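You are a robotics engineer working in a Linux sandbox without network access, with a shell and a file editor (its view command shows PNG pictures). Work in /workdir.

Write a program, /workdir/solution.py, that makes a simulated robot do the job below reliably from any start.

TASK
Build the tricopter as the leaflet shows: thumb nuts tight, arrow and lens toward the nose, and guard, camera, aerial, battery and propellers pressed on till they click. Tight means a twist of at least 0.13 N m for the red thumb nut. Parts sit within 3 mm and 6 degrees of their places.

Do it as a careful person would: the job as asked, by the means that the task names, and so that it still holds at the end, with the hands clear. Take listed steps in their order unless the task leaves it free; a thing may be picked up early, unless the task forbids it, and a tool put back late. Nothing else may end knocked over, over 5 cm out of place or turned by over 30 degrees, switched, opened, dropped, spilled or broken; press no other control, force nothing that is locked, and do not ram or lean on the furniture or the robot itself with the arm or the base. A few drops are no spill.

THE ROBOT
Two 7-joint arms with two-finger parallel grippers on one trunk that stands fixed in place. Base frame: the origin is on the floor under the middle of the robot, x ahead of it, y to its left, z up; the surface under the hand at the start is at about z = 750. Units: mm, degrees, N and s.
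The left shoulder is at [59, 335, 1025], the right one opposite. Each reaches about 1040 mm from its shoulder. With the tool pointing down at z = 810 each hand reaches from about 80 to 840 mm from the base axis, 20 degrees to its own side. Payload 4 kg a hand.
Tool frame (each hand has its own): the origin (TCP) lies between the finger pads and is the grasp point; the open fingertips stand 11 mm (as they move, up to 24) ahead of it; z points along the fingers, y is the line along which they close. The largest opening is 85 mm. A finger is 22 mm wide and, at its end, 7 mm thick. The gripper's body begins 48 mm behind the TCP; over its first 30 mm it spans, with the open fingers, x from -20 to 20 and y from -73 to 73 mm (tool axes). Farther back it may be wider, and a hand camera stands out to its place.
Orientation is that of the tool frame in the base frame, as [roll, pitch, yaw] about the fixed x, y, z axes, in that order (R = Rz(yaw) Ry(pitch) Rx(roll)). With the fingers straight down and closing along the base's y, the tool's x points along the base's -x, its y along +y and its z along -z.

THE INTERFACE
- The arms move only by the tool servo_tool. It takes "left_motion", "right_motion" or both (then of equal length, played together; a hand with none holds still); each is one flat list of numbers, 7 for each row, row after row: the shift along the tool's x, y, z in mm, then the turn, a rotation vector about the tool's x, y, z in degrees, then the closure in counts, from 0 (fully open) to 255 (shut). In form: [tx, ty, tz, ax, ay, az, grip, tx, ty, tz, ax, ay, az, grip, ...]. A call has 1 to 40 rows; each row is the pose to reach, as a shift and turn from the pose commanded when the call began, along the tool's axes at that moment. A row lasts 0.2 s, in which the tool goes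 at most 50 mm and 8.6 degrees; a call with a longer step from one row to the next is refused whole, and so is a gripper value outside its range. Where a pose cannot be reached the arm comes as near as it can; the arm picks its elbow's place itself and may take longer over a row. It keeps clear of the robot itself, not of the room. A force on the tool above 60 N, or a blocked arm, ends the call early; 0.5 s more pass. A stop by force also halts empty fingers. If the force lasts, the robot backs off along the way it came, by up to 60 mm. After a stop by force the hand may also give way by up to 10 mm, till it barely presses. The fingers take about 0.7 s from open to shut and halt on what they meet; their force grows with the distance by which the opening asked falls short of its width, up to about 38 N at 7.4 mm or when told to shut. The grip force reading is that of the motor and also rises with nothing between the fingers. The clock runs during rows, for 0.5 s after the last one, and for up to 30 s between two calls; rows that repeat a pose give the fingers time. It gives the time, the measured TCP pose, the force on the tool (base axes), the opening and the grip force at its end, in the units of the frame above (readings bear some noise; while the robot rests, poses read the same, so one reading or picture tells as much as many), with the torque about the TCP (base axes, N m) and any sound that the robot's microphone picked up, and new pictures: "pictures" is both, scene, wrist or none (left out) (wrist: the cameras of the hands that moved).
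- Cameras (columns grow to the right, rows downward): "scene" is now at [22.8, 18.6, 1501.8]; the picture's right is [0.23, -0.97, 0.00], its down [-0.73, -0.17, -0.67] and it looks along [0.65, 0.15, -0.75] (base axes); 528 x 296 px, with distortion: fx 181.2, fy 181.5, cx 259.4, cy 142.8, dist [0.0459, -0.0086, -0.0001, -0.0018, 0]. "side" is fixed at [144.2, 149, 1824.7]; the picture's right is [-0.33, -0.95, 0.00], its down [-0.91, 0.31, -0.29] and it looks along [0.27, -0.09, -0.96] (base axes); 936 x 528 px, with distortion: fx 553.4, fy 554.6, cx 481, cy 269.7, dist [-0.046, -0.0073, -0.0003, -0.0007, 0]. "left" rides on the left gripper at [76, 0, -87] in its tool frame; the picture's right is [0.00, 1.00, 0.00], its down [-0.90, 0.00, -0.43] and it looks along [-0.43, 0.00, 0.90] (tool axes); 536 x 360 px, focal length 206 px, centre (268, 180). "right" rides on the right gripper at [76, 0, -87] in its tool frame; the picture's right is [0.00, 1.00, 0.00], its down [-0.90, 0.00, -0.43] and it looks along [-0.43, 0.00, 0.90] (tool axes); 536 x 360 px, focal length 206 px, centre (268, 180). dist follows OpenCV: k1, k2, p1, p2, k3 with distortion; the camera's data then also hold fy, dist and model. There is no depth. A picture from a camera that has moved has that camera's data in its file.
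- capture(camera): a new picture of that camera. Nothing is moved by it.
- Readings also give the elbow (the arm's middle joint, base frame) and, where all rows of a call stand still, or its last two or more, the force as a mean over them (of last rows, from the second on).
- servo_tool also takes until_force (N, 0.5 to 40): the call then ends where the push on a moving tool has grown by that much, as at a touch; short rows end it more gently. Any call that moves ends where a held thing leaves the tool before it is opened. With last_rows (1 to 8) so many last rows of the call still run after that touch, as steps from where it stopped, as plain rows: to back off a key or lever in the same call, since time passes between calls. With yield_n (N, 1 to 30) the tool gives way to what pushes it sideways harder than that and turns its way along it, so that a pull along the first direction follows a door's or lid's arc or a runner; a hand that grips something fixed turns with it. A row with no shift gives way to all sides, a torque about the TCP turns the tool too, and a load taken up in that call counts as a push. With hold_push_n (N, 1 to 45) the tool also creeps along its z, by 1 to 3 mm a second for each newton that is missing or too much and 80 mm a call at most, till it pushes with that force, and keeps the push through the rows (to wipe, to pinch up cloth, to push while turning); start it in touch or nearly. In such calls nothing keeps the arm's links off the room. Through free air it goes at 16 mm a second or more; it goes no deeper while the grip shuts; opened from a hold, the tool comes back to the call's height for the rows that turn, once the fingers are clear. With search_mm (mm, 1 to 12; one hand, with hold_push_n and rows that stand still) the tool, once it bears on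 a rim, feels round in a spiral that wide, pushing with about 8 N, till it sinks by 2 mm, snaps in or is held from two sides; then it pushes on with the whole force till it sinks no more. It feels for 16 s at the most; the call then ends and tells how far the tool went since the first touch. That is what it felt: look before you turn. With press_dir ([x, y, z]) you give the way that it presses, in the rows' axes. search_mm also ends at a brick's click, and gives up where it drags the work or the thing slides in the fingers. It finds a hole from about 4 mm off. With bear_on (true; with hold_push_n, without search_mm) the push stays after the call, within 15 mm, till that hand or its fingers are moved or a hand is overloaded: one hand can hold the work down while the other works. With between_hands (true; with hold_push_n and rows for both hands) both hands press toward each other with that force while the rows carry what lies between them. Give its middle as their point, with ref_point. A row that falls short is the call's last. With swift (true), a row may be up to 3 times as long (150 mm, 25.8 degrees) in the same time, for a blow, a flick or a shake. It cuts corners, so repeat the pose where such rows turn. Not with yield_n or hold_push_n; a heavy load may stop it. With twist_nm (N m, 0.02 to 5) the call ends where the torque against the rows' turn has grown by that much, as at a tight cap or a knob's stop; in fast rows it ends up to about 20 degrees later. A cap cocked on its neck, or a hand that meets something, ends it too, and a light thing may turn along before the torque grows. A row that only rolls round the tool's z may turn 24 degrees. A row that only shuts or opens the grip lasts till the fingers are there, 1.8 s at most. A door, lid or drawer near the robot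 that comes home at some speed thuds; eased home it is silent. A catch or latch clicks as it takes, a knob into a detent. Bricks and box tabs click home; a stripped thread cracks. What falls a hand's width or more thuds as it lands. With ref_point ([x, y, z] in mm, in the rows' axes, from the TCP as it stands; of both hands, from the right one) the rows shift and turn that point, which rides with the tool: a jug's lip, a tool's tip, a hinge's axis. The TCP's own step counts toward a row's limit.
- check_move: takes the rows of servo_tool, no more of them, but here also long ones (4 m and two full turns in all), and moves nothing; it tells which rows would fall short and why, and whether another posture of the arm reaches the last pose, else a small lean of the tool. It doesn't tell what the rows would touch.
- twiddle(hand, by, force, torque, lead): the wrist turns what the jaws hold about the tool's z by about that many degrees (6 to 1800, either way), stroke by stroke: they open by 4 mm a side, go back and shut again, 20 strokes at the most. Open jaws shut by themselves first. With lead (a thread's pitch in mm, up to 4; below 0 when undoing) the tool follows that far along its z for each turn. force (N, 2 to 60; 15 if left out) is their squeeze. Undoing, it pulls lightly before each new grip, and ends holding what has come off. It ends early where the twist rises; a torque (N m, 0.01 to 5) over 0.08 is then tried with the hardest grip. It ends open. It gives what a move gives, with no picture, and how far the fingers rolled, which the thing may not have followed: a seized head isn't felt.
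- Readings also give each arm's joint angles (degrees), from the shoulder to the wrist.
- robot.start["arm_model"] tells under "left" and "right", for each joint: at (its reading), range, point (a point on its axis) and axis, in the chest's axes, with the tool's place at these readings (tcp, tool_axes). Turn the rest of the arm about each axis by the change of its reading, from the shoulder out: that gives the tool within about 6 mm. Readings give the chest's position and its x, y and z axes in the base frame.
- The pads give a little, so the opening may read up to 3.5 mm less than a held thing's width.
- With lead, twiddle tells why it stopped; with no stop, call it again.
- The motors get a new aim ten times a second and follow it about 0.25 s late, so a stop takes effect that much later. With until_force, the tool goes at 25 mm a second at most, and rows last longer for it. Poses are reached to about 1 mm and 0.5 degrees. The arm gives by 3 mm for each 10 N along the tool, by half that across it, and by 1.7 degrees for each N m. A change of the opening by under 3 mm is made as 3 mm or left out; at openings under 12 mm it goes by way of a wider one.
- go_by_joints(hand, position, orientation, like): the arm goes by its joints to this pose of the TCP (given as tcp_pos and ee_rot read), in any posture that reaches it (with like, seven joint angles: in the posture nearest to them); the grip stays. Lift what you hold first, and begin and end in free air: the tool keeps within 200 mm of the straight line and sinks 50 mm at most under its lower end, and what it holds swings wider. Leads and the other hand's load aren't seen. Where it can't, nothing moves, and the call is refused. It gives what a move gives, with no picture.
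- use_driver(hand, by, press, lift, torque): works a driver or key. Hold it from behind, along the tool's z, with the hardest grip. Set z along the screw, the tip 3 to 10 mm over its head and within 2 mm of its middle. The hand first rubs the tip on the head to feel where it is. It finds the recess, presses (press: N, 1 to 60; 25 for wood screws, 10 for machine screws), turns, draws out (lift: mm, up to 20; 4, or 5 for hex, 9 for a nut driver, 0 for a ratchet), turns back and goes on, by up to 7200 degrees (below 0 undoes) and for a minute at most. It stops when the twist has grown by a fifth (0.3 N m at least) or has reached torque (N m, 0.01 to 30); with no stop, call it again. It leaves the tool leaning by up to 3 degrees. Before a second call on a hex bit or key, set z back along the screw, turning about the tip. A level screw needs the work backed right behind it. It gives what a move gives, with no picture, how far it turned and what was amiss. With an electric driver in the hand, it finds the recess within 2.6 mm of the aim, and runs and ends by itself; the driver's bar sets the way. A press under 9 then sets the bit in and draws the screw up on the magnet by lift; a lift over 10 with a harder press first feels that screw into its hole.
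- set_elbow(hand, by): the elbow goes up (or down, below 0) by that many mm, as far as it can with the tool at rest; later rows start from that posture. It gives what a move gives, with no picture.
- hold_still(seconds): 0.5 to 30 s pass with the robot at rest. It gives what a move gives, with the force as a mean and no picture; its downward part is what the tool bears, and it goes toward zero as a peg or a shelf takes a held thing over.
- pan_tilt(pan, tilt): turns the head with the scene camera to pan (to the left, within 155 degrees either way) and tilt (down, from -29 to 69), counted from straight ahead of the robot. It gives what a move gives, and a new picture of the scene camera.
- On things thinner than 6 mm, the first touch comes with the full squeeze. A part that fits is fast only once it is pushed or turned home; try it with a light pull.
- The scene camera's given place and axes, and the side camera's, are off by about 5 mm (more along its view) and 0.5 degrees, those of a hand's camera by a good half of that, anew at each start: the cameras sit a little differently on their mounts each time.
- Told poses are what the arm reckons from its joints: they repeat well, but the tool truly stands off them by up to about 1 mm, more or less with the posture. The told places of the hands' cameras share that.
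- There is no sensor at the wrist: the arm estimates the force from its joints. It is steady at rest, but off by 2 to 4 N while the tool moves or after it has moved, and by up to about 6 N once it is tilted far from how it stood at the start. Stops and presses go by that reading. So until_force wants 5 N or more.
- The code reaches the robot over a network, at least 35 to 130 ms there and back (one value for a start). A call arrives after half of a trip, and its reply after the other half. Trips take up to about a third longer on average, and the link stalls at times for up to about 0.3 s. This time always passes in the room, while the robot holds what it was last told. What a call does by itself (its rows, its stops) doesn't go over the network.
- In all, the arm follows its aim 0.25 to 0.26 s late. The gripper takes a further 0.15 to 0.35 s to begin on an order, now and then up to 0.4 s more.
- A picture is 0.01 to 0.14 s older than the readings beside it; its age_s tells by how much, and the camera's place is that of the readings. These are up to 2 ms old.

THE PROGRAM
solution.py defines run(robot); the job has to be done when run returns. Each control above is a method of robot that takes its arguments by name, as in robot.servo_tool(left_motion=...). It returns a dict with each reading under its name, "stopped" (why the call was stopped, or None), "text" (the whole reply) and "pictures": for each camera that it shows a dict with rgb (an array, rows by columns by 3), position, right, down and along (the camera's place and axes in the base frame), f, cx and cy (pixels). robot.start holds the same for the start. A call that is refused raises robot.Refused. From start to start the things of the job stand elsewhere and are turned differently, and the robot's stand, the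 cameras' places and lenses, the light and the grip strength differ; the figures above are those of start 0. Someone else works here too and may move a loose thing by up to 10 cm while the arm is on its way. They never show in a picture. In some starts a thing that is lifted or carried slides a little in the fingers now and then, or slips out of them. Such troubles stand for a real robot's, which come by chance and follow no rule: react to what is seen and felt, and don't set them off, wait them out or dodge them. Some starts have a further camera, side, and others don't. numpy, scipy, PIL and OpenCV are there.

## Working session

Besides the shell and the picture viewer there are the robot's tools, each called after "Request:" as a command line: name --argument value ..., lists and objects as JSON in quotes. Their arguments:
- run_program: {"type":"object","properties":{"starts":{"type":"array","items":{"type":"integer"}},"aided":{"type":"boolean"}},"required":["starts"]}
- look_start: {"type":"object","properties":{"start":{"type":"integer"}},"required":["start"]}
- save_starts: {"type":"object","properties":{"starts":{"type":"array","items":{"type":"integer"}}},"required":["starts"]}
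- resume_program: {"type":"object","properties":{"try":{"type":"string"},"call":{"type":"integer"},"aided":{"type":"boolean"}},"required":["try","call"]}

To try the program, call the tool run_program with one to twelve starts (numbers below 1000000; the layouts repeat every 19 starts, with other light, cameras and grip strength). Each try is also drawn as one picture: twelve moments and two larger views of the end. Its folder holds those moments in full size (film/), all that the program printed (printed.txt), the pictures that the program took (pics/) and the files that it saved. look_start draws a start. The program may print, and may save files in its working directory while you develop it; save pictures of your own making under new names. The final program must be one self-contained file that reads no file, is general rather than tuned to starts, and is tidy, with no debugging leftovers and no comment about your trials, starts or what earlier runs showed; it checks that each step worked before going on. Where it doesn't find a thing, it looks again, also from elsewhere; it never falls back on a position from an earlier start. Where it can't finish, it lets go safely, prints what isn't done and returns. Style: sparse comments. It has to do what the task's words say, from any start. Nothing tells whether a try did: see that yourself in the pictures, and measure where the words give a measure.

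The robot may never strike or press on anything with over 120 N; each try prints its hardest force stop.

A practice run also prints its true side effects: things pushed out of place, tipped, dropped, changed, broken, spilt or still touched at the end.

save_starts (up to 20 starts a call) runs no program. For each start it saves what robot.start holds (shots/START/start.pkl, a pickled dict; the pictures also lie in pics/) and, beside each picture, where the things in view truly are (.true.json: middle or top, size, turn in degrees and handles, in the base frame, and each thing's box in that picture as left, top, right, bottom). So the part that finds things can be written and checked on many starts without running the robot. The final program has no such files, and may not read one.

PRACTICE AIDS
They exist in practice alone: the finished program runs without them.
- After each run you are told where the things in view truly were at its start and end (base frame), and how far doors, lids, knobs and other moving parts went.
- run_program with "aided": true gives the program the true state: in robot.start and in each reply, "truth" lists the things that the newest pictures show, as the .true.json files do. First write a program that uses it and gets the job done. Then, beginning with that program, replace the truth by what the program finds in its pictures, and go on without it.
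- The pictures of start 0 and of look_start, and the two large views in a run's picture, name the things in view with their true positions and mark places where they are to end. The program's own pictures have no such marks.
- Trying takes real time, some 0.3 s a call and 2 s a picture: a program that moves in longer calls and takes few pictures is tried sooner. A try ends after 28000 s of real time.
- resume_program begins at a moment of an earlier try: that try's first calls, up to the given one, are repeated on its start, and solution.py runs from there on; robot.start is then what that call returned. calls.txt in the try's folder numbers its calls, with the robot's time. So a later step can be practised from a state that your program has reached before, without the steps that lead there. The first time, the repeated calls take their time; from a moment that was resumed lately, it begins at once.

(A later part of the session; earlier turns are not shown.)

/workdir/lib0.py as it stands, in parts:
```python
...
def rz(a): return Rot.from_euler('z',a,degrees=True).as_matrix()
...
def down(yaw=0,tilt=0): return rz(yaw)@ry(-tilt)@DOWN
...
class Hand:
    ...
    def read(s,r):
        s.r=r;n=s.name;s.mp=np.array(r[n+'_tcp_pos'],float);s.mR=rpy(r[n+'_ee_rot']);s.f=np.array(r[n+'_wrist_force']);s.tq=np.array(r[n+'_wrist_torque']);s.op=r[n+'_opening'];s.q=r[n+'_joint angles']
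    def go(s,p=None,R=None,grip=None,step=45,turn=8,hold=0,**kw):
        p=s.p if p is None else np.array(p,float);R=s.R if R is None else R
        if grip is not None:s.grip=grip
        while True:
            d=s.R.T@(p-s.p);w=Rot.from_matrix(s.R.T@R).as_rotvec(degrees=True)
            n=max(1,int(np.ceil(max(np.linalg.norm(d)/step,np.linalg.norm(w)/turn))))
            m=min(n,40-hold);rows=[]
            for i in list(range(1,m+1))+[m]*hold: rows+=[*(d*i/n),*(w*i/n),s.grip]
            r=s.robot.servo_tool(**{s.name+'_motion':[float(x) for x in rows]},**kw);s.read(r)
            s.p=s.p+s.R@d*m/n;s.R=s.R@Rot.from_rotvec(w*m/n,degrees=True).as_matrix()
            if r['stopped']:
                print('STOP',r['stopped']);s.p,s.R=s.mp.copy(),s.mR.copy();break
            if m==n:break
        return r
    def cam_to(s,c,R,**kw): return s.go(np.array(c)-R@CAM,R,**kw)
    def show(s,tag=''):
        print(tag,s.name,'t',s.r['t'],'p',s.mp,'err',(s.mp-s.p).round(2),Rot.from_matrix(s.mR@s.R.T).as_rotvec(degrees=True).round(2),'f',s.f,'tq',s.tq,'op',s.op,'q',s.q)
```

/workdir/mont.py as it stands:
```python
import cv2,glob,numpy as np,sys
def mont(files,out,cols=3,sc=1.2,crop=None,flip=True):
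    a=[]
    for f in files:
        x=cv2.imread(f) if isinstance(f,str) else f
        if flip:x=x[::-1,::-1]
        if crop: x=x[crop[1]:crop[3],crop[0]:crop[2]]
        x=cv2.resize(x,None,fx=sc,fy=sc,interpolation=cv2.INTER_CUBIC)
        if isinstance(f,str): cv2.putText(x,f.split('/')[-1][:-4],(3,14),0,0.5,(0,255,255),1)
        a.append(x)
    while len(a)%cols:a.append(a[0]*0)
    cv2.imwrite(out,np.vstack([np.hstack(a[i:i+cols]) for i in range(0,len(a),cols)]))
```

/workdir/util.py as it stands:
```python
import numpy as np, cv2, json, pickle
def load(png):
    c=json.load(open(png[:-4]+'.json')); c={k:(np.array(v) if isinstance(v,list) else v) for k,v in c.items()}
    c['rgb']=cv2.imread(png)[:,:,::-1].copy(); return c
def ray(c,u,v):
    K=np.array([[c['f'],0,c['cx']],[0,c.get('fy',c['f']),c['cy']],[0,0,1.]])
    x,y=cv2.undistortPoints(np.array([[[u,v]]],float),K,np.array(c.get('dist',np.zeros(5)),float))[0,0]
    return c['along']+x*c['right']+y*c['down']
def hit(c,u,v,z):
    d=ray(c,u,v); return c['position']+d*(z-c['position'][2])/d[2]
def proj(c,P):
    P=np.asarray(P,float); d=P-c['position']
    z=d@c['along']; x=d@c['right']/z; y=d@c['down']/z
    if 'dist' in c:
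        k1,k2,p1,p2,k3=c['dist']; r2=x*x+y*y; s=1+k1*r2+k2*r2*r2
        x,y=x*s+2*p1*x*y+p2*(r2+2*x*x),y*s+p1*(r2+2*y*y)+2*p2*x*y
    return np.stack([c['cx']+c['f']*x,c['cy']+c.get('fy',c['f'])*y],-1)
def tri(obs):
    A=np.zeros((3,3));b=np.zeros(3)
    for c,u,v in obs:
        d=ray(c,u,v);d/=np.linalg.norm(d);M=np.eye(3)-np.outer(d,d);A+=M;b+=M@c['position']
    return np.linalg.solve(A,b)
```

View /tmp/a.png

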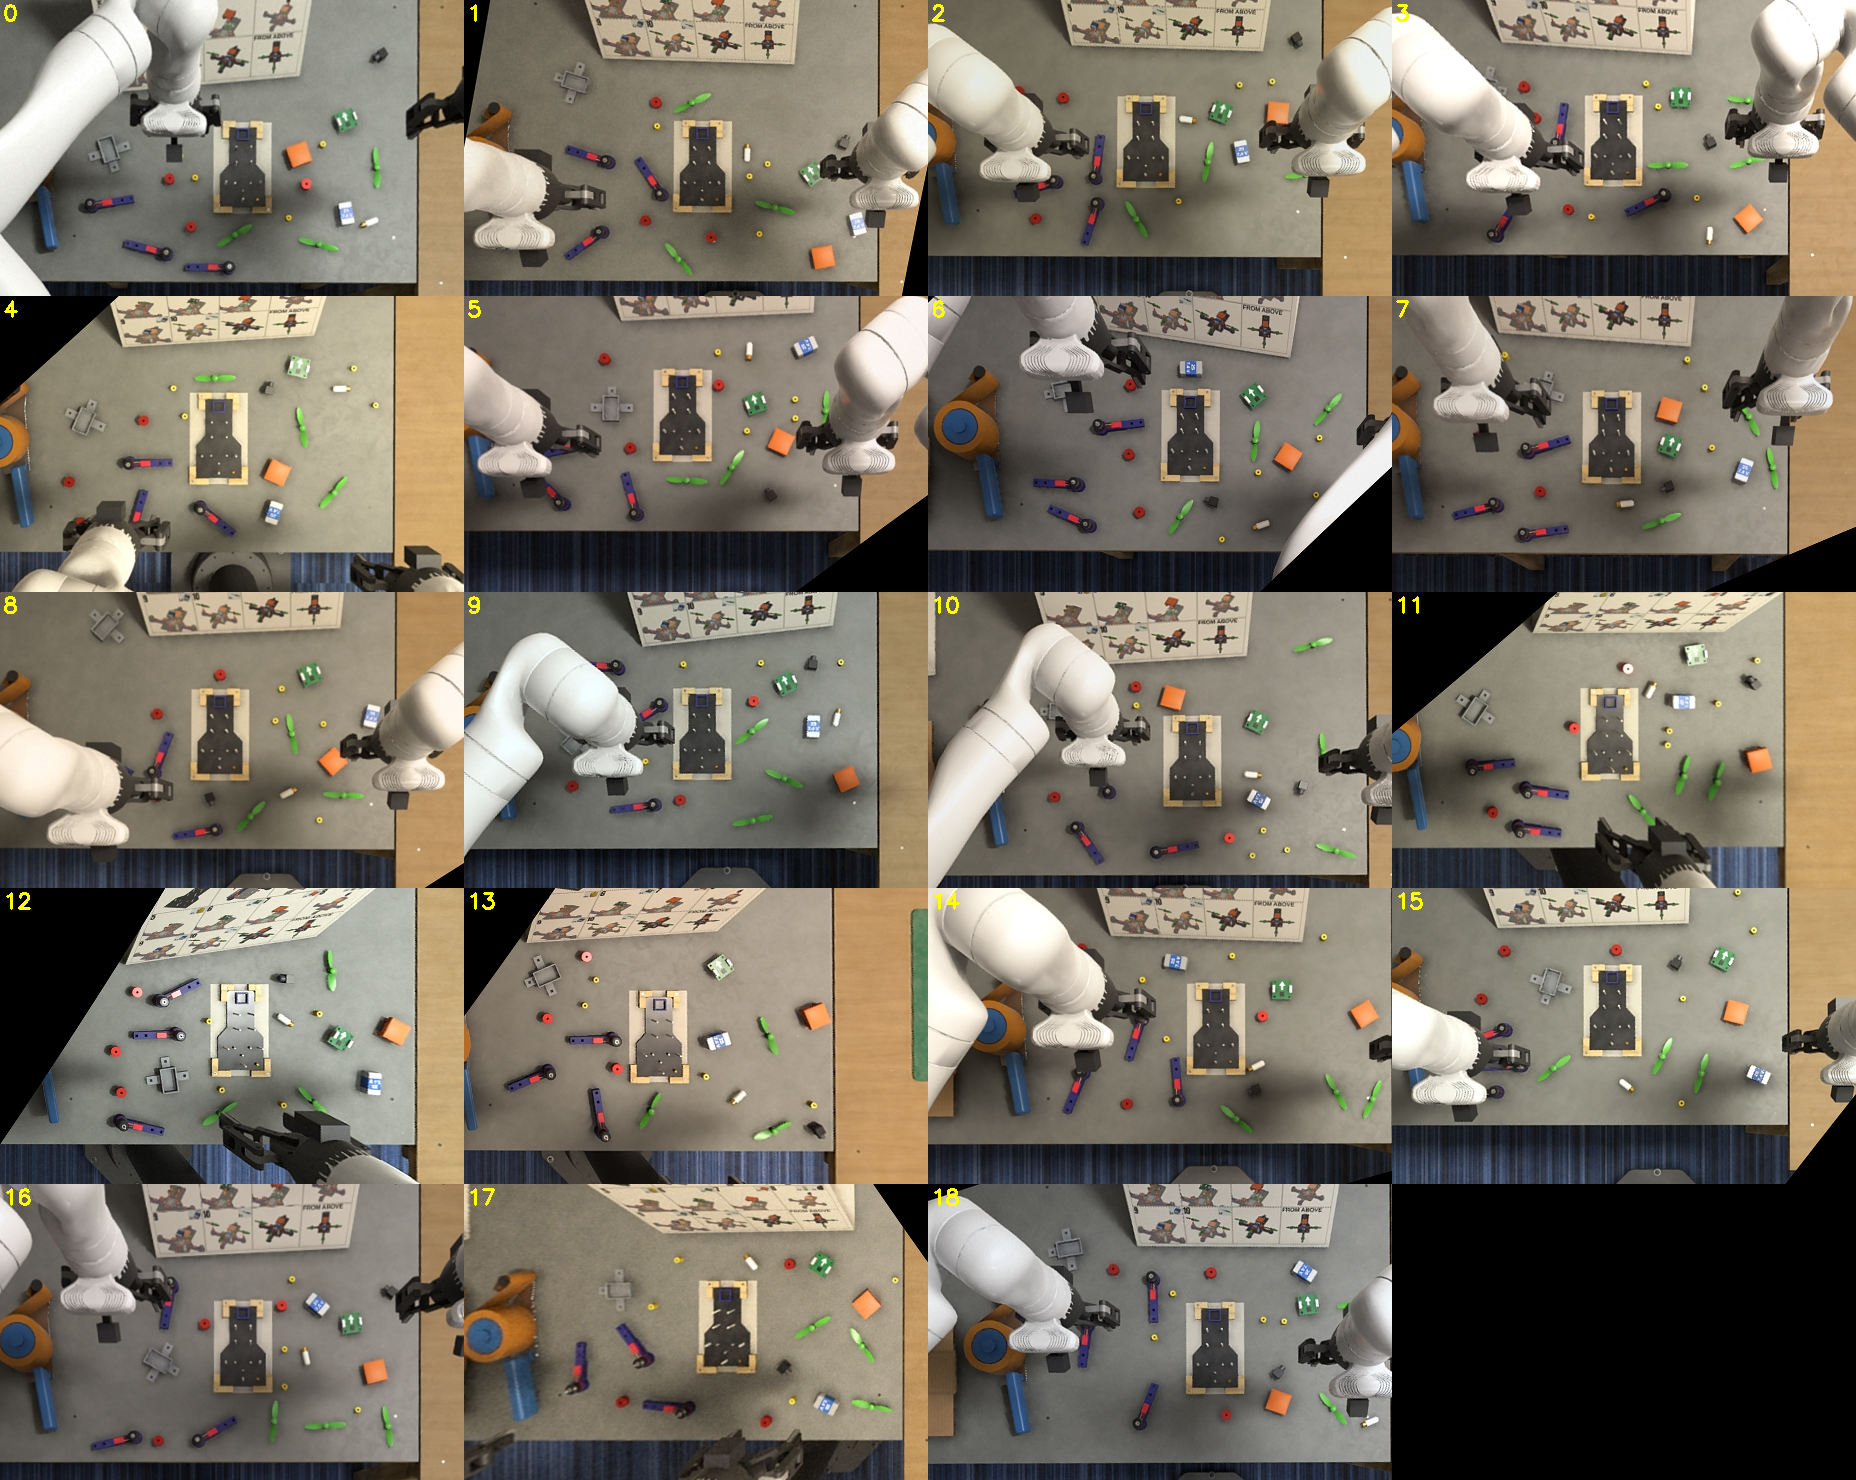

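```bash
cd /workdir; python3 - <<'E'
s=open('lib0.py').read()
s=s.replace("""            if m==n:break
""","""            if np.linalg.norm(s.mp-s.p)>3 or np.linalg.norm(Rot.from_matrix(s.mR.T@s.R).as_rotvec(degrees=True))>1.5 or not r['text'].startswith('t:'):
                print('SHORT',r['text'].split('\\nt:')[0][:600],[l for l in r['text'].split('\\n') if ':' not in l[:30]],s.mp-s.p);s.p,s.R=s.mp.copy(),s.mR.copy();break
            if m==n:break
""")
open('lib0.py','w').write(s)
E
cat lib0.py > solution.py; cat >> solution.py <<'E'
import json
def run(robot):
    L=Hand(robot,'left');Rh=Hand(robot,'right')
    log=[]
    def snap(h,tag):
        r=h.go(hold=1,pictures='wrist');h.show(tag)
        log.append(dict(tag=tag,hand=h.name,p=h.mp.tolist(),R=h.mR.tolist(),op=h.op,q=h.q,cam=r['pictures'][h.name]['position'].tolist()))
    def orbit(h,tag,P,yaws,z,off,tilt=0):
        for yaw in yaws:
            R=down(yaw,tilt)
            p=np.array([*P,z])+rz(yaw)@np.array([off,0,0])
            h.go(p,R);snap(h,tag)
    for h,sg in ((L,1),(Rh,-1)):
        o=Rh if h is L else L
        o.go([400,-sg*380,1000],down(0))
        h.go([510,25,900],down(0))
        for g in (0,60,110,150,190,220,255,0):
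            h.go(grip=g,hold=4);snap(h,'grip%d'%g)
        orbit(h,'frame',[515,25],[0,45,90,135,180,225,270],815,10)
        orbit(h,'frame',[500,25],[270,180,90,0],795,10)
        orbit(h,'frame',[560,25],[0,90,180],795,10)
        orbit(h,'frame',[520,25],[90],810,-10,40)
        orbit(h,'frame',[520,25],[0],810,-10,30)
        h.go(h.p+[0,0,80],down(0))
        if h is L: P=[('arm',[457,322]),('plate',[564,321]),('nut',[510,165])]
        else: P=[('board',[640,-195]),('guard',[562,-91]),('batt',[434,-194]),('aerial',[417,-249]),('prop',[370,-140]),('camera',[781,-267])]
        for tag,p in P:
            h.go([*p,860],down(0))
            if tag=='camera':
                orbit(h,tag,p,[0,45,90],795,-15,20)
                orbit(h,tag,p,[90,135,180,225,270],795,15)
                orbit(h,tag,p,[180,90],820,15)
            else:
                orbit(h,tag,p,[0,90,180,270],802 if tag=='arm' else 790,25)
                orbit(h,tag,p,[180],820,60)
                if p[0]>430: orbit(h,tag,p,[90],805,-10,45)
            h.go(h.p+[0,0,60],down(90))
        h.go([400,sg*380,1000],down(0))
    json.dump(log,open('log.json','w'))
E
```

```text
(no output)
```

Request:
run_program --starts '[0]'

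```text
start 0: the program ran to its end; ended at 414 s after 234 calls; force stops 0; side effects: none; picture: runs/004_start0/film.png
truly, at the start (base frame, mm): motor arm middle [356.0, 235.0, 768.0], turned -105.0 degrees; motor arm middle [316.0, 100.0, 768.0], turned -91.0 degrees; motor arm middle [457.0, 322.0, 768.0], turned 100.0 degrees; clamp plate middle [564.0, 321.0, 756.0], turned -72.0 degrees; damper sleeve middle [560.0, 167.0, 756.0], turned 154.0 degrees; damper sleeve middle [425.0, -70.0, 756.0], turned 84.0 degrees; damper sleeve middle [512.0, 135.0, 756.0], turned 149.0 degrees; damper sleeve middle [587.0, -145.0, 756.0], turned -114.0 degrees; flight board middle [640.0, -195.0, 764.0], turned -69.0 degrees; red thumb nut middle [509.0, 191.0, 757.0], turned 151.0 degrees; red thumb nut middle [499.0, -108.0, 757.0], turned -54.0 degrees; red thumb nut middle [404.0, 143.0, 757.0], turned -135.0 degrees; board guard middle [562.0, -91.0, 760.0], turned -70.0 degrees; small camera middle [781.0, -267.0, 760.0], turned 31.0 degrees; flight battery middle [434.0, -194.0, 759.0], turned -80.0 degrees; stub aerial middle [417.0, -249.0, 756.0], turned -68.0 degrees
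truly, at the end (base frame, mm): motor arm middle [356.0, 235.0, 768.0], turned -105.0 degrees; motor arm middle [316.0, 100.0, 768.0], turned -91.0 degrees; motor arm middle [457.0, 322.0, 768.0], turned 100.0 degrees; clamp plate middle [564.0, 321.0, 756.0], turned -72.0 degrees; damper sleeve middle [560.0, 167.0, 756.0], turned 154.0 degrees; damper sleeve middle [425.0, -70.0, 756.0], turned 84.0 degrees; damper sleeve middle [512.0, 135.0, 756.0], turned 149.0 degrees; damper sleeve middle [587.0, -145.0, 756.0], turned -114.0 degrees; flight board middle [640.0, -195.0, 764.0], turned -69.0 degrees; red thumb nut middle [509.0, 191.0, 757.0], turned 151.0 degrees; red thumb nut middle [499.0, -108.0, 757.0], turned -54.0 degrees; red thumb nut middle [404.0, 143.0, 757.0], turned -135.0 degrees; board guard middle [562.0, -91.0, 760.0], turned -70.0 degrees; small camera middle [781.0, -267.0, 760.0], turned 31.0 degrees; flight battery middle [434.0, -194.0, 759.0], turned -80.0 degrees; stub aerial middle [417.0, -249.0, 756.0], turned -68.0 degrees
 89.4, 71.1, -93.5, 76.1, -144.2]
camera right t 383.9 p [ 770.6 -276.9  794.7] err [ 0.21  0.71 -0.3 ] [0.2 0.2 0.1] f [-0.2 -1.3  0.1] tq [0.14 0.12 0.03] op 85.0 q [24.4, 79.8, 84.0, 61.3, -98.0, 87.1, -98.1]
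camera right t 386.9 p [ 781.4 -281.2  794.8] err [ 0.4  0.8 -0.2] [0.2  0.19 0.07] f [ 0.9 -0.6  1.2] tq [0.15 0.26 0.07] op 85.0 q [4.0, 82.7, 79.0, 18.8, -97.0, 98.4, -77.5]
camera right t 389.2 p [ 780.7 -251.4  795. ] err [-0.3  0.6  0. ] [-0.1 -0.1 -0.2] f [ 0.7 -0.7 -0.9] tq [ 0.12  0.25 -0.01] op 85.0 q [14.5, 82.3, 87.4, 17.1, -85.2, 96.4, -87.4]
camera right t 392.1 p [ 770.4 -255.9  794.7] err [ 0.01  0.49 -0.3 ] [ 0.21 -0.07  0.1 ] f [2.3 0.9 1.2] tq [-0.13  0.41 -0.04] op 85.0 q [18.2, 82.7, 91.0, 26.7, -87.9, 97.0, -36.3]
camera right t 394.9 p [ 765.6 -266.7  794.8] err [-0.4  0.3 -0.2] [ 0.2  0.1 -0.2] f [ 1.5  1.1 -1. ] tq [-0.13  0.3  -0.05] op 85.0 q [18.8, 82.5, 90.5, 30.0, -86.8, 96.9, 11.2]
camera right t 397.6 p [ 770.7 -277.2  794.6] err [ 0.31  0.41 -0.4 ] [-0.14  0.14 -0.1 ] f [ 1.4 -0.6 -1.7] tq [-0.01  0.32  0.04] op 85.0 q [16.8, 82.4, 89.6, 27.0, -86.1, 96.7, 55.3]
camera right t 400.8 p [ 781.1 -281.4  794.6] err [ 0.1  0.6 -0.4] [0.1 0.  0. ] f [ 0.5  0.4 -1.1] tq [-0.09  0.16 -0.06] op 85.0 q [12.9, 82.5, 89.1, 19.2, -86.8, 96.8, 96.4]
camera right t 404.7 p [ 766.  -266.3  819.9] err [ 0.   0.7 -0.1] [0.1 0.1 0.1] f [ 0.6  0.2 -1.2] tq [-0.08  0.21 -0.1 ] op 85.0 q [17.9, 80.3, 89.9, 27.7, -85.4, 98.6, 10.2]
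camera right t 408.7 p [ 781.  -251.3  820. ] err [0.  0.7 0. ] [-0.2  0.1  0.2] f [ 0.4  0.3 -0.3] tq [-0.18  0.12  0.01] op 85.0 q [11.4, 80.4, 84.8, 10.1, -83.0, 98.6, -91.1]
SHORT t: 410.2
left_tcp_pos: [399.8, 379.7, 999.4]
left_ee_rot: [180.0, -0.1, 179.9]
left_wrist_force: [0.1, -0.4, -0.9]
left_wrist_torque: [-0.1, -0.26, 0.0]
left_opening: 85.0
left_gripper_force: 0.0
left_joint angles: [-53.0, 14.5, -54.3, 105.6, 12.7, 66.5, 174.5]
left_elbow: [113.9, 414.9, 1434.0]
right_tcp_pos: [779.3, -251.9, 859.1]
right_ee_rot: [-179.6, 0.2, -89.8]
right_wrist_force: [1.3, 0.5, -1.0]
right_wrist_torque: [-0.16, 0.23, -0.11]
right_opening: 85.0
right_gripper_force: 0.1
right_joint angles: [8.0, 77.7, 89.5, 2.2, -89.1, 101.9, -95.6]
right_elbow: [470.0, -283.9, 1107.9]
right h ['right hand out of reach, approached as far as the arm can: row 2 (row 2: joint 4 at its end (1 is at the shoulder); short by 21.0 mm and 0.0 degrees)', "right joints allow a turn about the tool's z of: [80.0, -270.0]"] [ -1.7   0.1 -20.9]
```

```bash
cd /workdir; d=$(ls -d runs/* | tail -1); ls $d; grep -n -e SHORT -e STOP $d/printed.txt | cut -c1-500; grep -v -e SHORT -e STOP $d/printed.txt | sed -e 's/err.*op/op/' | cut -c1-130 | awk 'NR>8 && NR<45'
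```

```text
calls.txt
film
film.png
log.json
pics
printed.txt
solution.py
53:SHORT t: 200.2
72:SHORT t: 202.0
91:SHORT t: 203.7
110:SHORT t: 205.5
134:SHORT t: 228.3
185:SHORT t: 378.3
212:SHORT t: 410.2
frame left t 31.1 p [525.   24.8 815.5] op 85.0 q [12.6, 53.4, -39.8, 79.6, 36.4, 59.9, 120.8]
frame left t 33.9 p [522.1  31.9 815.6] op 85.0 q [16.8, 49.8, -29.2, 81.2, 26.6, 56.0, 82.6]
frame left t 36.6 p [515.   35.1 815.3] op 85.0 q [22.5, 46.8, -18.0, 83.2, 16.2, 52.7, 44.8]
frame left t 39.4 p [508.3  31.5 814.9] op 85.0 q [29.8, 45.0, -6.3, 84.6, 5.6, 50.7, 7.1]
frame left t 42.2 p [505.   24.5 814.6] op 85.0 q [37.4, 44.8, 5.5, 84.6, -5.2, 51.0, -30.1]
frame left t 44.9 p [508.   17.7 815. ] op 85.0 q [44.6, 45.9, 17.3, 83.7, -15.7, 52.7, -67.6]
frame left t 47.7 p [515.2  14.5 815.6] op 85.0 q [50.4, 48.3, 28.7, 82.2, -25.6, 55.9, -105.2]
frame left t 49.5 p [500.1  14.6 795.5] op 85.0 q [51.4, 48.7, 27.9, 85.8, -26.5, 51.9, -104.9]
frame left t 53.4 p [490.   24.6 795.1] op 85.0 q [37.9, 45.2, 4.3, 88.4, -4.0, 46.4, -32.2]
frame left t 57.4 p [499.8  34.4 795.1] op 85.0 q [22.1, 47.7, -20.0, 86.9, 19.3, 48.9, 41.2]
frame left t 61.4 p [509.9  24.9 794.9] op 85.0 q [11.8, 54.7, -41.7, 83.6, 40.3, 57.0, 116.2]
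frame left t 63.3 p [569.7  24.7 794.9] op 85.0 q [11.7, 59.7, -41.6, 70.8, 39.8, 63.3, 123.8]
frame left t 67.3 p [559.4  34.4 795. ] op 85.0 q [19.7, 53.2, -21.0, 74.5, 20.2, 56.0, 45.8]
frame left t 71.2 p [549.7  24.8 795.3] op 85.0 q [32.7, 50.4, 1.7, 76.2, -1.7, 53.3, -30.4]
frame left t 75.6 p [519.7  14.7 809.8] op 85.0 q [47.1, 71.0, -3.4, 40.7, 28.6, 99.9, 37.6]
frame left t 79.5 p [509.7  24.2 810. ] op 85.0 q [38.8, 40.1, -10.3, 110.0, 75.3, 28.5, 66.5]
arm left t 85.3 p [481.7 321.3 801.6] op 85.0 q [-27.8, 44.1, -44.1, 108.9, 43.2, 45.1, 139.5]
arm left t 89.3 p [456.9 346.7 802.1] op 85.0 q [-17.5, 35.3, -21.0, 114.1, 21.4, 34.4, 72.2]
arm left t 93.2 p [432.  322.3 801.7] op 85.0 q [3.5, 31.1, 3.7, 119.5, -4.4, 29.6, 3.6]
arm left t 97.2 p [457.  297.2 802.2] op 85.0 q [25.0, 35.2, 29.2, 115.5, -28.8, 36.2, -66.6]
arm left t 101.2 p [396.8 321.6 819.8] op 85.0 q [5.0, 25.7, 4.7, 125.1, -3.9, 29.2, 2.4]
arm left t 105.3 p [457.2 311.3 805. ] op 85.0 q [33.7, 48.6, 4.5, 103.8, 40.5, 60.5, 29.2]
plate left t 112.0 p [588.7 320.7 789.6] op 85.0 q [-19.8, 52.3, -36.8, 87.1, 36.2, 52.9, 151.2]
plate left t 116.1 p [563.8 346.  789.6] op 85.0 q [-10.4, 44.7, -13.6, 93.1, 13.7, 43.8, 80.7]
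plate left t 120.1 p [539.  320.1 789.6] op 85.0 q [7.3, 41.5, 10.0, 99.0, -10.5, 40.6, 8.2]
plate left t 124.2 p [564.  295.8 790.2] op 85.0 q [25.0, 47.4, 35.1, 94.3, -33.7, 49.3, -65.9]
plate left t 128.2 p [503.5 320.8 820.2] op 85.0 q [9.6, 35.0, 12.5, 105.3, -10.9, 40.7, 9.0]
plate left t 132.3 p [563.9 310.6 804.7] op 85.0 q [31.0, 56.3, 10.6, 82.5, 34.7, 66.7, 44.9]
nut left t 139.0 p [534.5 164.7 789.8] op 85.0 q [0.1, 48.2, -31.6, 93.1, 31.8, 47.8, 135.0]
nut left t 143.0 p [510.3 189.8 790.3] op 85.0 q [11.8, 41.1, -7.9, 100.1, 7.8, 39.4, 66.3]
nut left t 146.9 p [484.6 164.2 790. ] op 85.0 q [32.5, 39.9, 17.2, 104.2, -18.0, 38.6, -4.7]
nut left t 150.9 p [510.5 139.3 790. ] op 85.0 q [48.1, 47.7, 41.4, 97.9, -39.8, 50.0, -79.3]
nut left t 154.9 p [449.7 164.5 819.9] op 85.0 q [36.5, 33.7, 19.4, 109.6, -16.8, 39.3, -7.0]
nut left t 159.0 p [509.5 154.6 805.2] op 85.0 q [46.9, 60.2, 11.9, 72.2, 23.6, 79.4, 40.7]
grip0 right t 171.7 p [510.1  24.  899.6] op 85.0 q [15.3, 51.9, -49.9, 69.9, 38.7, 74.6, 116.5]
grip60 right t 174.6 p [509.8  25.2 899.7] op 65.1 q [15.5, 51.9, -49.8, 69.8, 38.7, 74.7, 116.5]
```

```bash
cd /workdir; d=runs/004_start0; grep -n -e "^right h" -e "^left h" $d/printed.txt | cut -c1-330; grep -e " right t " $d/printed.txt | sed -e 's/err.*op/op/' | cut -c1-130 | awk 'NR>8' | head -62
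```

```text
151:right han ['right hand out of reach, approached as far as the arm can: row 2 (row 2: joint 7 at its end (1 is at the shoulder); short by 19.0 mm and 0.0 degrees)', "right joints allow a turn about the tool's z of: [0.0, -350.0]"] [-19.2  -0.5  -0.3]
229:right h ['right hand out of reach, approached as far as the arm can: row 2 (row 2: joint 4 at its end (1 is at the shoulder); short by 21.0 mm and 0.0 degrees)', "right joints allow a turn about the tool's z of: [80.0, -270.0]"] [ -1.7   0.1 -20.9]
frame right t 195.2 p [525.3  24.7 814.9] op 85.0 q [15.9, 58.7, -46.2, 72.1, 42.5, 66.2, 115.3]
frame right t 198.0 p [522.8  32.1 814.7] op 85.0 q [13.7, 62.5, -55.4, 71.5, 50.7, 70.5, 155.4]
frame right t 201.2 p [514.9  34.  814.8] op 85.0 q [10.2, 88.2, -103.7, 72.8, 92.6, 103.4, 175.5]
frame right t 203.0 p [514.8  34.  814.7] op 85.0 q [10.2, 88.2, -103.7, 72.8, 92.6, 103.4, 175.5]
frame right t 204.7 p [514.8  34.  814.7] op 85.0 q [10.2, 88.2, -103.7, 72.8, 92.6, 103.4, 175.5]
frame right t 206.5 p [514.8  34.  814.7] op 85.0 q [10.2, 88.2, -103.7, 72.8, 92.6, 103.4, 175.5]
frame right t 212.4 p [514.5  14.2 815.4] op 85.0 q [6.8, 84.2, -97.0, 75.5, 86.3, 98.4, 7.0]
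frame right t 214.2 p [499.6  14.8 795. ] op 85.0 q [6.4, 85.6, -95.6, 79.2, 86.8, 96.5, 4.0]
frame right t 218.2 p [489.8  24.8 794.9] op 85.0 q [7.5, 84.2, -93.5, 79.5, 84.9, 94.5, -87.3]
frame right t 222.1 p [499.9  34.4 795. ] op 85.0 q [8.8, 81.6, -89.1, 76.2, 81.9, 91.2, -175.0]
frame right t 227.0 p [509.6  24.7 795. ] op 85.0 q [71.5, 72.2, 79.3, 79.2, -70.5, 83.1, -175.2]
frame right t 229.2 p [550.7  24.7 795.1] op 85.0 q [66.4, 84.4, 98.0, 70.5, -87.4, 99.2, -175.4]
frame right t 233.2 p [559.8  34.7 795.6] op 85.0 q [64.9, 83.4, 95.9, 66.1, -86.3, 98.3, -88.2]
frame right t 237.2 p [549.8  24.8 795.9] op 85.0 q [66.4, 83.2, 96.0, 70.1, -85.5, 98.0, 4.5]
frame right t 241.3 p [520.5  14.5 810.2] op 85.0 q [56.2, 70.7, 72.8, 100.6, -103.5, 97.2, -47.9]
frame right t 245.6 p [509.9  24.3 810.5] op 85.0 q [92.8, 73.1, 83.5, 104.8, -81.3, 50.2, -167.4]
board right t 250.9 p [ 664.8 -194.9  790.5] op 85.0 q [41.4, 80.0, 88.4, 66.1, -80.1, 92.7, -155.1]
board right t 254.9 p [ 640.4 -170.   790.8] op 85.0 q [46.0, 77.2, 84.6, 71.2, -76.2, 89.1, -65.6]
board right t 258.9 p [ 615.8 -194.8  790.1] op 85.0 q [46.5, 72.1, 78.1, 79.0, -70.0, 82.5, 29.4]
board right t 262.8 p [ 640.5 -220.1  790.2] op 85.0 q [39.7, 67.6, 67.4, 74.2, -61.4, 76.3, 116.6]
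board right t 266.8 p [ 580.5 -195.2  820.3] op 85.0 q [51.0, 68.4, 81.0, 86.4, -67.7, 83.0, 32.5]
board right t 270.9 p [ 640.4 -205.4  805. ] op 85.0 q [17.4, 71.3, 58.4, 75.8, -91.1, 101.2, -39.3]
guard right t 278.0 p [587.5 -91.1 790.9] op 85.0 q [57.8, 79.1, 89.2, 77.7, -79.3, 91.4, -160.1]
guard right t 281.9 p [562.2 -66.3 790.8] op 85.0 q [61.8, 75.5, 84.1, 80.5, -74.8, 86.8, -72.4]
guard right t 285.9 p [537.4 -90.9 790.6] op 85.0 q [62.6, 68.8, 76.4, 88.4, -67.9, 78.1, 21.0]
guard right t 290.0 p [ 561.7 -116.1  790.5] op 85.0 q [54.9, 62.3, 64.0, 85.6, -58.3, 69.5, 108.4]
guard right t 294.0 p [502.5 -91.4 820.7] op 85.0 q [67.5, 65.1, 79.7, 94.3, -65.5, 79.0, 22.2]
guard right t 298.1 p [ 561.8 -101.   805.6] op 85.0 q [34.8, 67.2, 60.9, 96.5, -94.8, 97.3, -34.4]
batt right t 304.8 p [ 459.3 -194.8  790.3] op 85.0 q [64.5, 77.1, 94.1, 112.2, -76.6, 89.0, -131.8]
batt right t 308.8 p [ 434.4 -169.8  790.6] op 85.0 q [69.9, 70.8, 88.4, 114.7, -72.8, 80.6, -47.1]
batt right t 312.8 p [ 409.2 -194.7  790.8] op 85.0 q [68.2, 60.6, 80.0, 120.9, -68.0, 67.8, 45.8]
batt right t 316.7 p [ 434.3 -219.6  790.6] op 85.0 q [58.1, 50.7, 65.5, 117.9, -59.6, 54.5, 131.0]
batt right t 320.7 p [ 374.6 -194.1  820.8] op 85.0 q [74.5, 57.2, 86.7, 125.7, -64.0, 69.1, 45.5]
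batt right t 325.0 p [ 434.3 -204.8  806. ] op 85.0 q [25.5, 62.0, 61.8, 120.0, -80.8, 98.1, -5.8]
aerial right t 331.8 p [ 442.2 -249.3  790.9] op 85.0 q [59.6, 77.4, 96.0, 118.2, -76.2, 89.3, -120.6]
aerial right t 335.8 p [ 417.3 -224.8  790.3] op 85.0 q [65.3, 70.3, 90.1, 121.5, -72.9, 79.8, -35.3]
aerial right t 339.7 p [ 392.5 -249.5  790.3] op 85.0 q [62.5, 59.6, 81.6, 126.9, -68.7, 66.3, 57.6]
aerial right t 343.7 p [ 417.9 -274.3  790.5] op 85.0 q [52.5, 49.6, 67.3, 123.1, -61.0, 53.1, 142.1]
aerial right t 347.6 p [ 357.1 -249.4  820.9] op 85.0 q [68.4, 55.8, 89.1, 131.7, -63.5, 67.4, 57.5]
prop right t 355.7 p [ 395.5 -140.9  790.3] op 85.0 q [76.8, 82.4, 101.0, 119.2, -78.0, 96.0, -136.1]
prop right t 359.8 p [ 370.6 -115.5  790.6] op 85.0 q [82.9, 76.7, 96.0, 120.5, -75.5, 88.5, -51.7]
prop right t 363.8 p [ 345.  -140.9  790.5] op 85.0 q [83.6, 68.1, 90.1, 127.0, -72.0, 77.3, 41.3]
prop right t 367.7 p [ 370.1 -165.8  791. ] op 85.0 q [76.0, 58.3, 79.6, 125.4, -67.8, 64.7, 131.4]
prop right t 371.7 p [ 310.7 -140.4  820.7] op 85.0 q [90.1, 65.5, 97.3, 130.7, -66.8, 79.3, 40.4]
camera right t 381.1 p [ 766.  -266.5  794.8] op 85.0 q [36.6, 81.6, 89.4, 71.1, -93.5, 76.1, -144.2]
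camera right t 383.9 p [ 770.6 -276.9  794.7] op 85.0 q [24.4, 79.8, 84.0, 61.3, -98.0, 87.1, -98.1]
camera right t 386.9 p [ 781.4 -281.2  794.8] op 85.0 q [4.0, 82.7, 79.0, 18.8, -97.0, 98.4, -77.5]
camera right t 389.2 p [ 780.7 -251.4  795. ] op 85.0 q [14.5, 82.3, 87.4, 17.1, -85.2, 96.4, -87.4]
camera right t 392.1 p [ 770.4 -255.9  794.7] op 85.0 q [18.2, 82.7, 91.0, 26.7, -87.9, 97.0, -36.3]
camera right t 394.9 p [ 765.6 -266.7  794.8] op 85.0 q [18.8, 82.5, 90.5, 30.0, -86.8, 96.9, 11.2]
camera right t 397.6 p [ 770.7 -277.2  794.6] op 85.0 q [16.8, 82.4, 89.6, 27.0, -86.1, 96.7, 55.3]
camera right t 400.8 p [ 781.1 -281.4  794.6] op 85.0 q [12.9, 82.5, 89.1, 19.2, -86.8, 96.8, 96.4]
camera right t 404.7 p [ 766.  -266.3  819.9] op 85.0 q [17.9, 80.3, 89.9, 27.7, -85.4, 98.6, 10.2]
camera right t 408.7 p [ 781.  -251.3  820. ] op 85.0 q [11.4, 80.4, 84.8, 10.1, -83.0, 98.6, -91.1]
```

```bash
cd /workdir; cat >> util.py <<'E'
import glob
from scipy.spatial.transform import Rotation as Rot
from scipy.optimize import least_squares
def loadlog(d):
    log=json.load(open(d+'/log.json')); fs=[f for f in sorted(glob.glob(d+'/pics/*.png')) if not f.split('/')[-1].startswith('000')]
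    assert len(fs)==len(log),(len(fs),len(log))
    for l,f in zip(log,fs):
        l.update(load(f)); l['file']=f; l['p']=np.array(l['p']); l['R']=np.array(l['R'])
    return log
def axes(c): return np.stack([c['right'],c['down'],c['along']],1)
def corrected(c,x):
    A=axes(c); U,_,V=np.linalg.svd(A); A=U@V; B=A@Rot.from_rotvec(x[3:6],degrees=True).as_matrix()
    d=dict(c); d['position']=c['position']+A@x[:3]; d['right'],d['down'],d['along']=B.T
    if len(x)>6: d['f']=c['f']+x[6]; d['cx']=c['cx']+x[7]; d['cy']=c['cy']+x[8]
    return d
def rect(c,o,z,half,res,yaw=0):
    a=np.arange(half[0],-half[0],-res);b=np.arange(half[1],-half[1],-res)
    X,Y=np.meshgrid(a,b,indexing='ij');cs,sn=np.cos(np.radians(yaw)),np.sin(np.radians(yaw))
    P=np.stack([o[0]+cs*X-sn*Y,o[1]+sn*X+cs*Y,X*0+z],-1)
    uv=proj(c,P).astype(np.float32)
    return cv2.remap(c['rgb'],uv[...,0],uv[...,1],cv2.INTER_CUBIC),uv
E
cat > ba0.py <<'E'
from util import *
log=loadlog('runs/004_start0')
print(np.mean([l['R'].T@(l['position']-l['p']) for l in log],0),np.mean([l['R'].T@axes(l) for l in log],0).round(5))
for hand in ('left','right'):
    V=[l for l in log if l['hand']==hand and l['tag']=='frame']
    st=np.stack([cv2.cvtColor(l['rgb'],cv2.COLOR_RGB2GRAY) for l in log if l['hand']==hand and l['op']>84])
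    grip=cv2.dilate((st.astype(float).std(0)<22).astype(np.uint8),np.ones((9,9)))
    sift=cv2.SIFT_create(contrastThreshold=0.03);F=[]
    for l in V:
        im,uv=rect(l,(515,25),754,(150,150),0.5)
        m=cv2.remap(1-grip,uv[...,0],uv[...,1],cv2.INTER_NEAREST);m=cv2.erode(m,np.ones((7,7)))
        k,d=sift.detectAndCompute(cv2.cvtColor(im,cv2.COLOR_RGB2GRAY),m*255)
        pt=np.array([x.pt for x in k])-0.25
        u=np.stack([cv2.remap(uv[...,i],pt[None,:,0].astype(np.float32),pt[None,:,1].astype(np.float32),cv2.INTER_LINEAR)[0] for i in (0,1)],1)
        F.append((pt,u,d))
    M=[]
    for i in range(len(V)):
        for j in range(i):
            D=np.linalg.norm(F[i][2][:,None]-F[j][2][None],axis=2);G=np.linalg.norm(F[i][0][:,None]-F[j][0][None],axis=2)
            D[G>24]=1e4
            for a in range(len(D)):
                b=D[a].argmin()
                if D[a,b]<170 and D[:,b].argmin()==a: M.append((i,j,*F[i][1][a],*F[j][1][b]))
    M=np.array(M);I=M[:,0].astype(int);J=M[:,1].astype(int)
    def res(x,full=False):
        C=[corrected(l,x) for l in V];P=np.array([c['position'] for c in C]);A=np.array([axes(c) for c in C])
        def r(I,u):
            d=np.einsum('nij,nj->ni',A[I],np.c_[(u-[267.5,179.5])/206.5,np.ones(len(u))]);return d/np.linalg.norm(d,axis=1)[:,None]
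        a,b=r(I,M[:,2:4]),r(J,M[:,4:6]);n=np.cross(a,b);nn=np.linalg.norm(n,axis=1);n/=nn[:,None]
        e=np.einsum('ni,ni->n',P[I]-P[J],n)
        t=np.einsum('ni,ni->n',np.cross(P[J]-P[I],b),n)/nn
        if full:return e,P[I]+a*t[:,None],nn
        return np.r_[e*(nn>0.15),x[3:]/3]
    s=least_squares(res,np.zeros(6),loss='cauchy',f_scale=0.4)
    e,Q,nn=res(s.x,True);print(hand,len(M),s.x.round(2),np.median(abs(e)))
    g=(abs(e)<0.4)&(nn>0.4);print(np.histogram(Q[g,2],np.arange(744,780,1.))[0])
    np.save(f'cal0_{hand}.npy',s.x)
E
python3 ba0.py
```

```text
[ 7.62874364e+01 -8.38539539e-02 -8.71385463e+01] [[ 6.8000e-04 -9.0267e-01 -4.3036e-01]
 [ 1.0000e+00  6.3000e-04  2.5000e-04]
 [ 4.0000e-05 -4.3036e-01  9.0266e-01]]
left 5140 [ 1.66  0.7   0.63  0.26  0.23 -0.08] 1.1135684733706475
[ 4  5  8  8 11 14 33 67 40 44 61 64 83 73 33 29 17 33 42 25  5  1  3  3
  4  2  3  1  1  0  1  0  0  1  0]/workdir/ba0.py:29: RuntimeWarning: invalid value encountered in divide
  a,b=r(I,M[:,2:4]),r(J,M[:,4:6]);n=np.cross(a,b);nn=np.linalg.norm(n,axis=1);n/=nn[:,None]
Traceback (most recent call last):
  File "/workdir/ba0.py", line 34, in <module>
    s=least_squares(res,np.zeros(6),loss='cauchy',f_scale=0.4)
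ValueError: Residuals are not finite in the initial point.
```

```bash
cd /workdir; cat >> util.py <<'E'
def grid(im,half,res,step=10):
    im=im[:,:,::-1].copy();ov=im.copy()
    for a in np.arange(-(half[0]//step)*step,half[0],step):
        y=int(round((half[0]-a)/res));cv2.line(ov,(0,y),(im.shape[1],y),(255,255,0),1);cv2.putText(im,str(int(a)),(0,y-2),0,0.35,(0,255,255),1)
    for a in np.arange(-(half[1]//step)*step,half[1],step):
        x=int(round((half[1]-a)/res));cv2.line(ov,(x,0),(x,im.shape[0]),(255,255,0),1);cv2.putText(im,str(int(a)),(x+2,10),0,0.35,(0,255,255),1)
    return cv2.addWeighted(im,0.8,ov,0.2,0)
E
python3 - <<'E'
from util import *
from mont import mont
log=loadlog('runs/004_start0')
V=[l for l in log if l['hand']=='left' and l['tag']=='frame']
mont([V[i]['file'] for i in (10,8,9,13,14,15)],'/tmp/a.png',2,1.8,(0,60,536,360))
E
```

```text
(no output)
```

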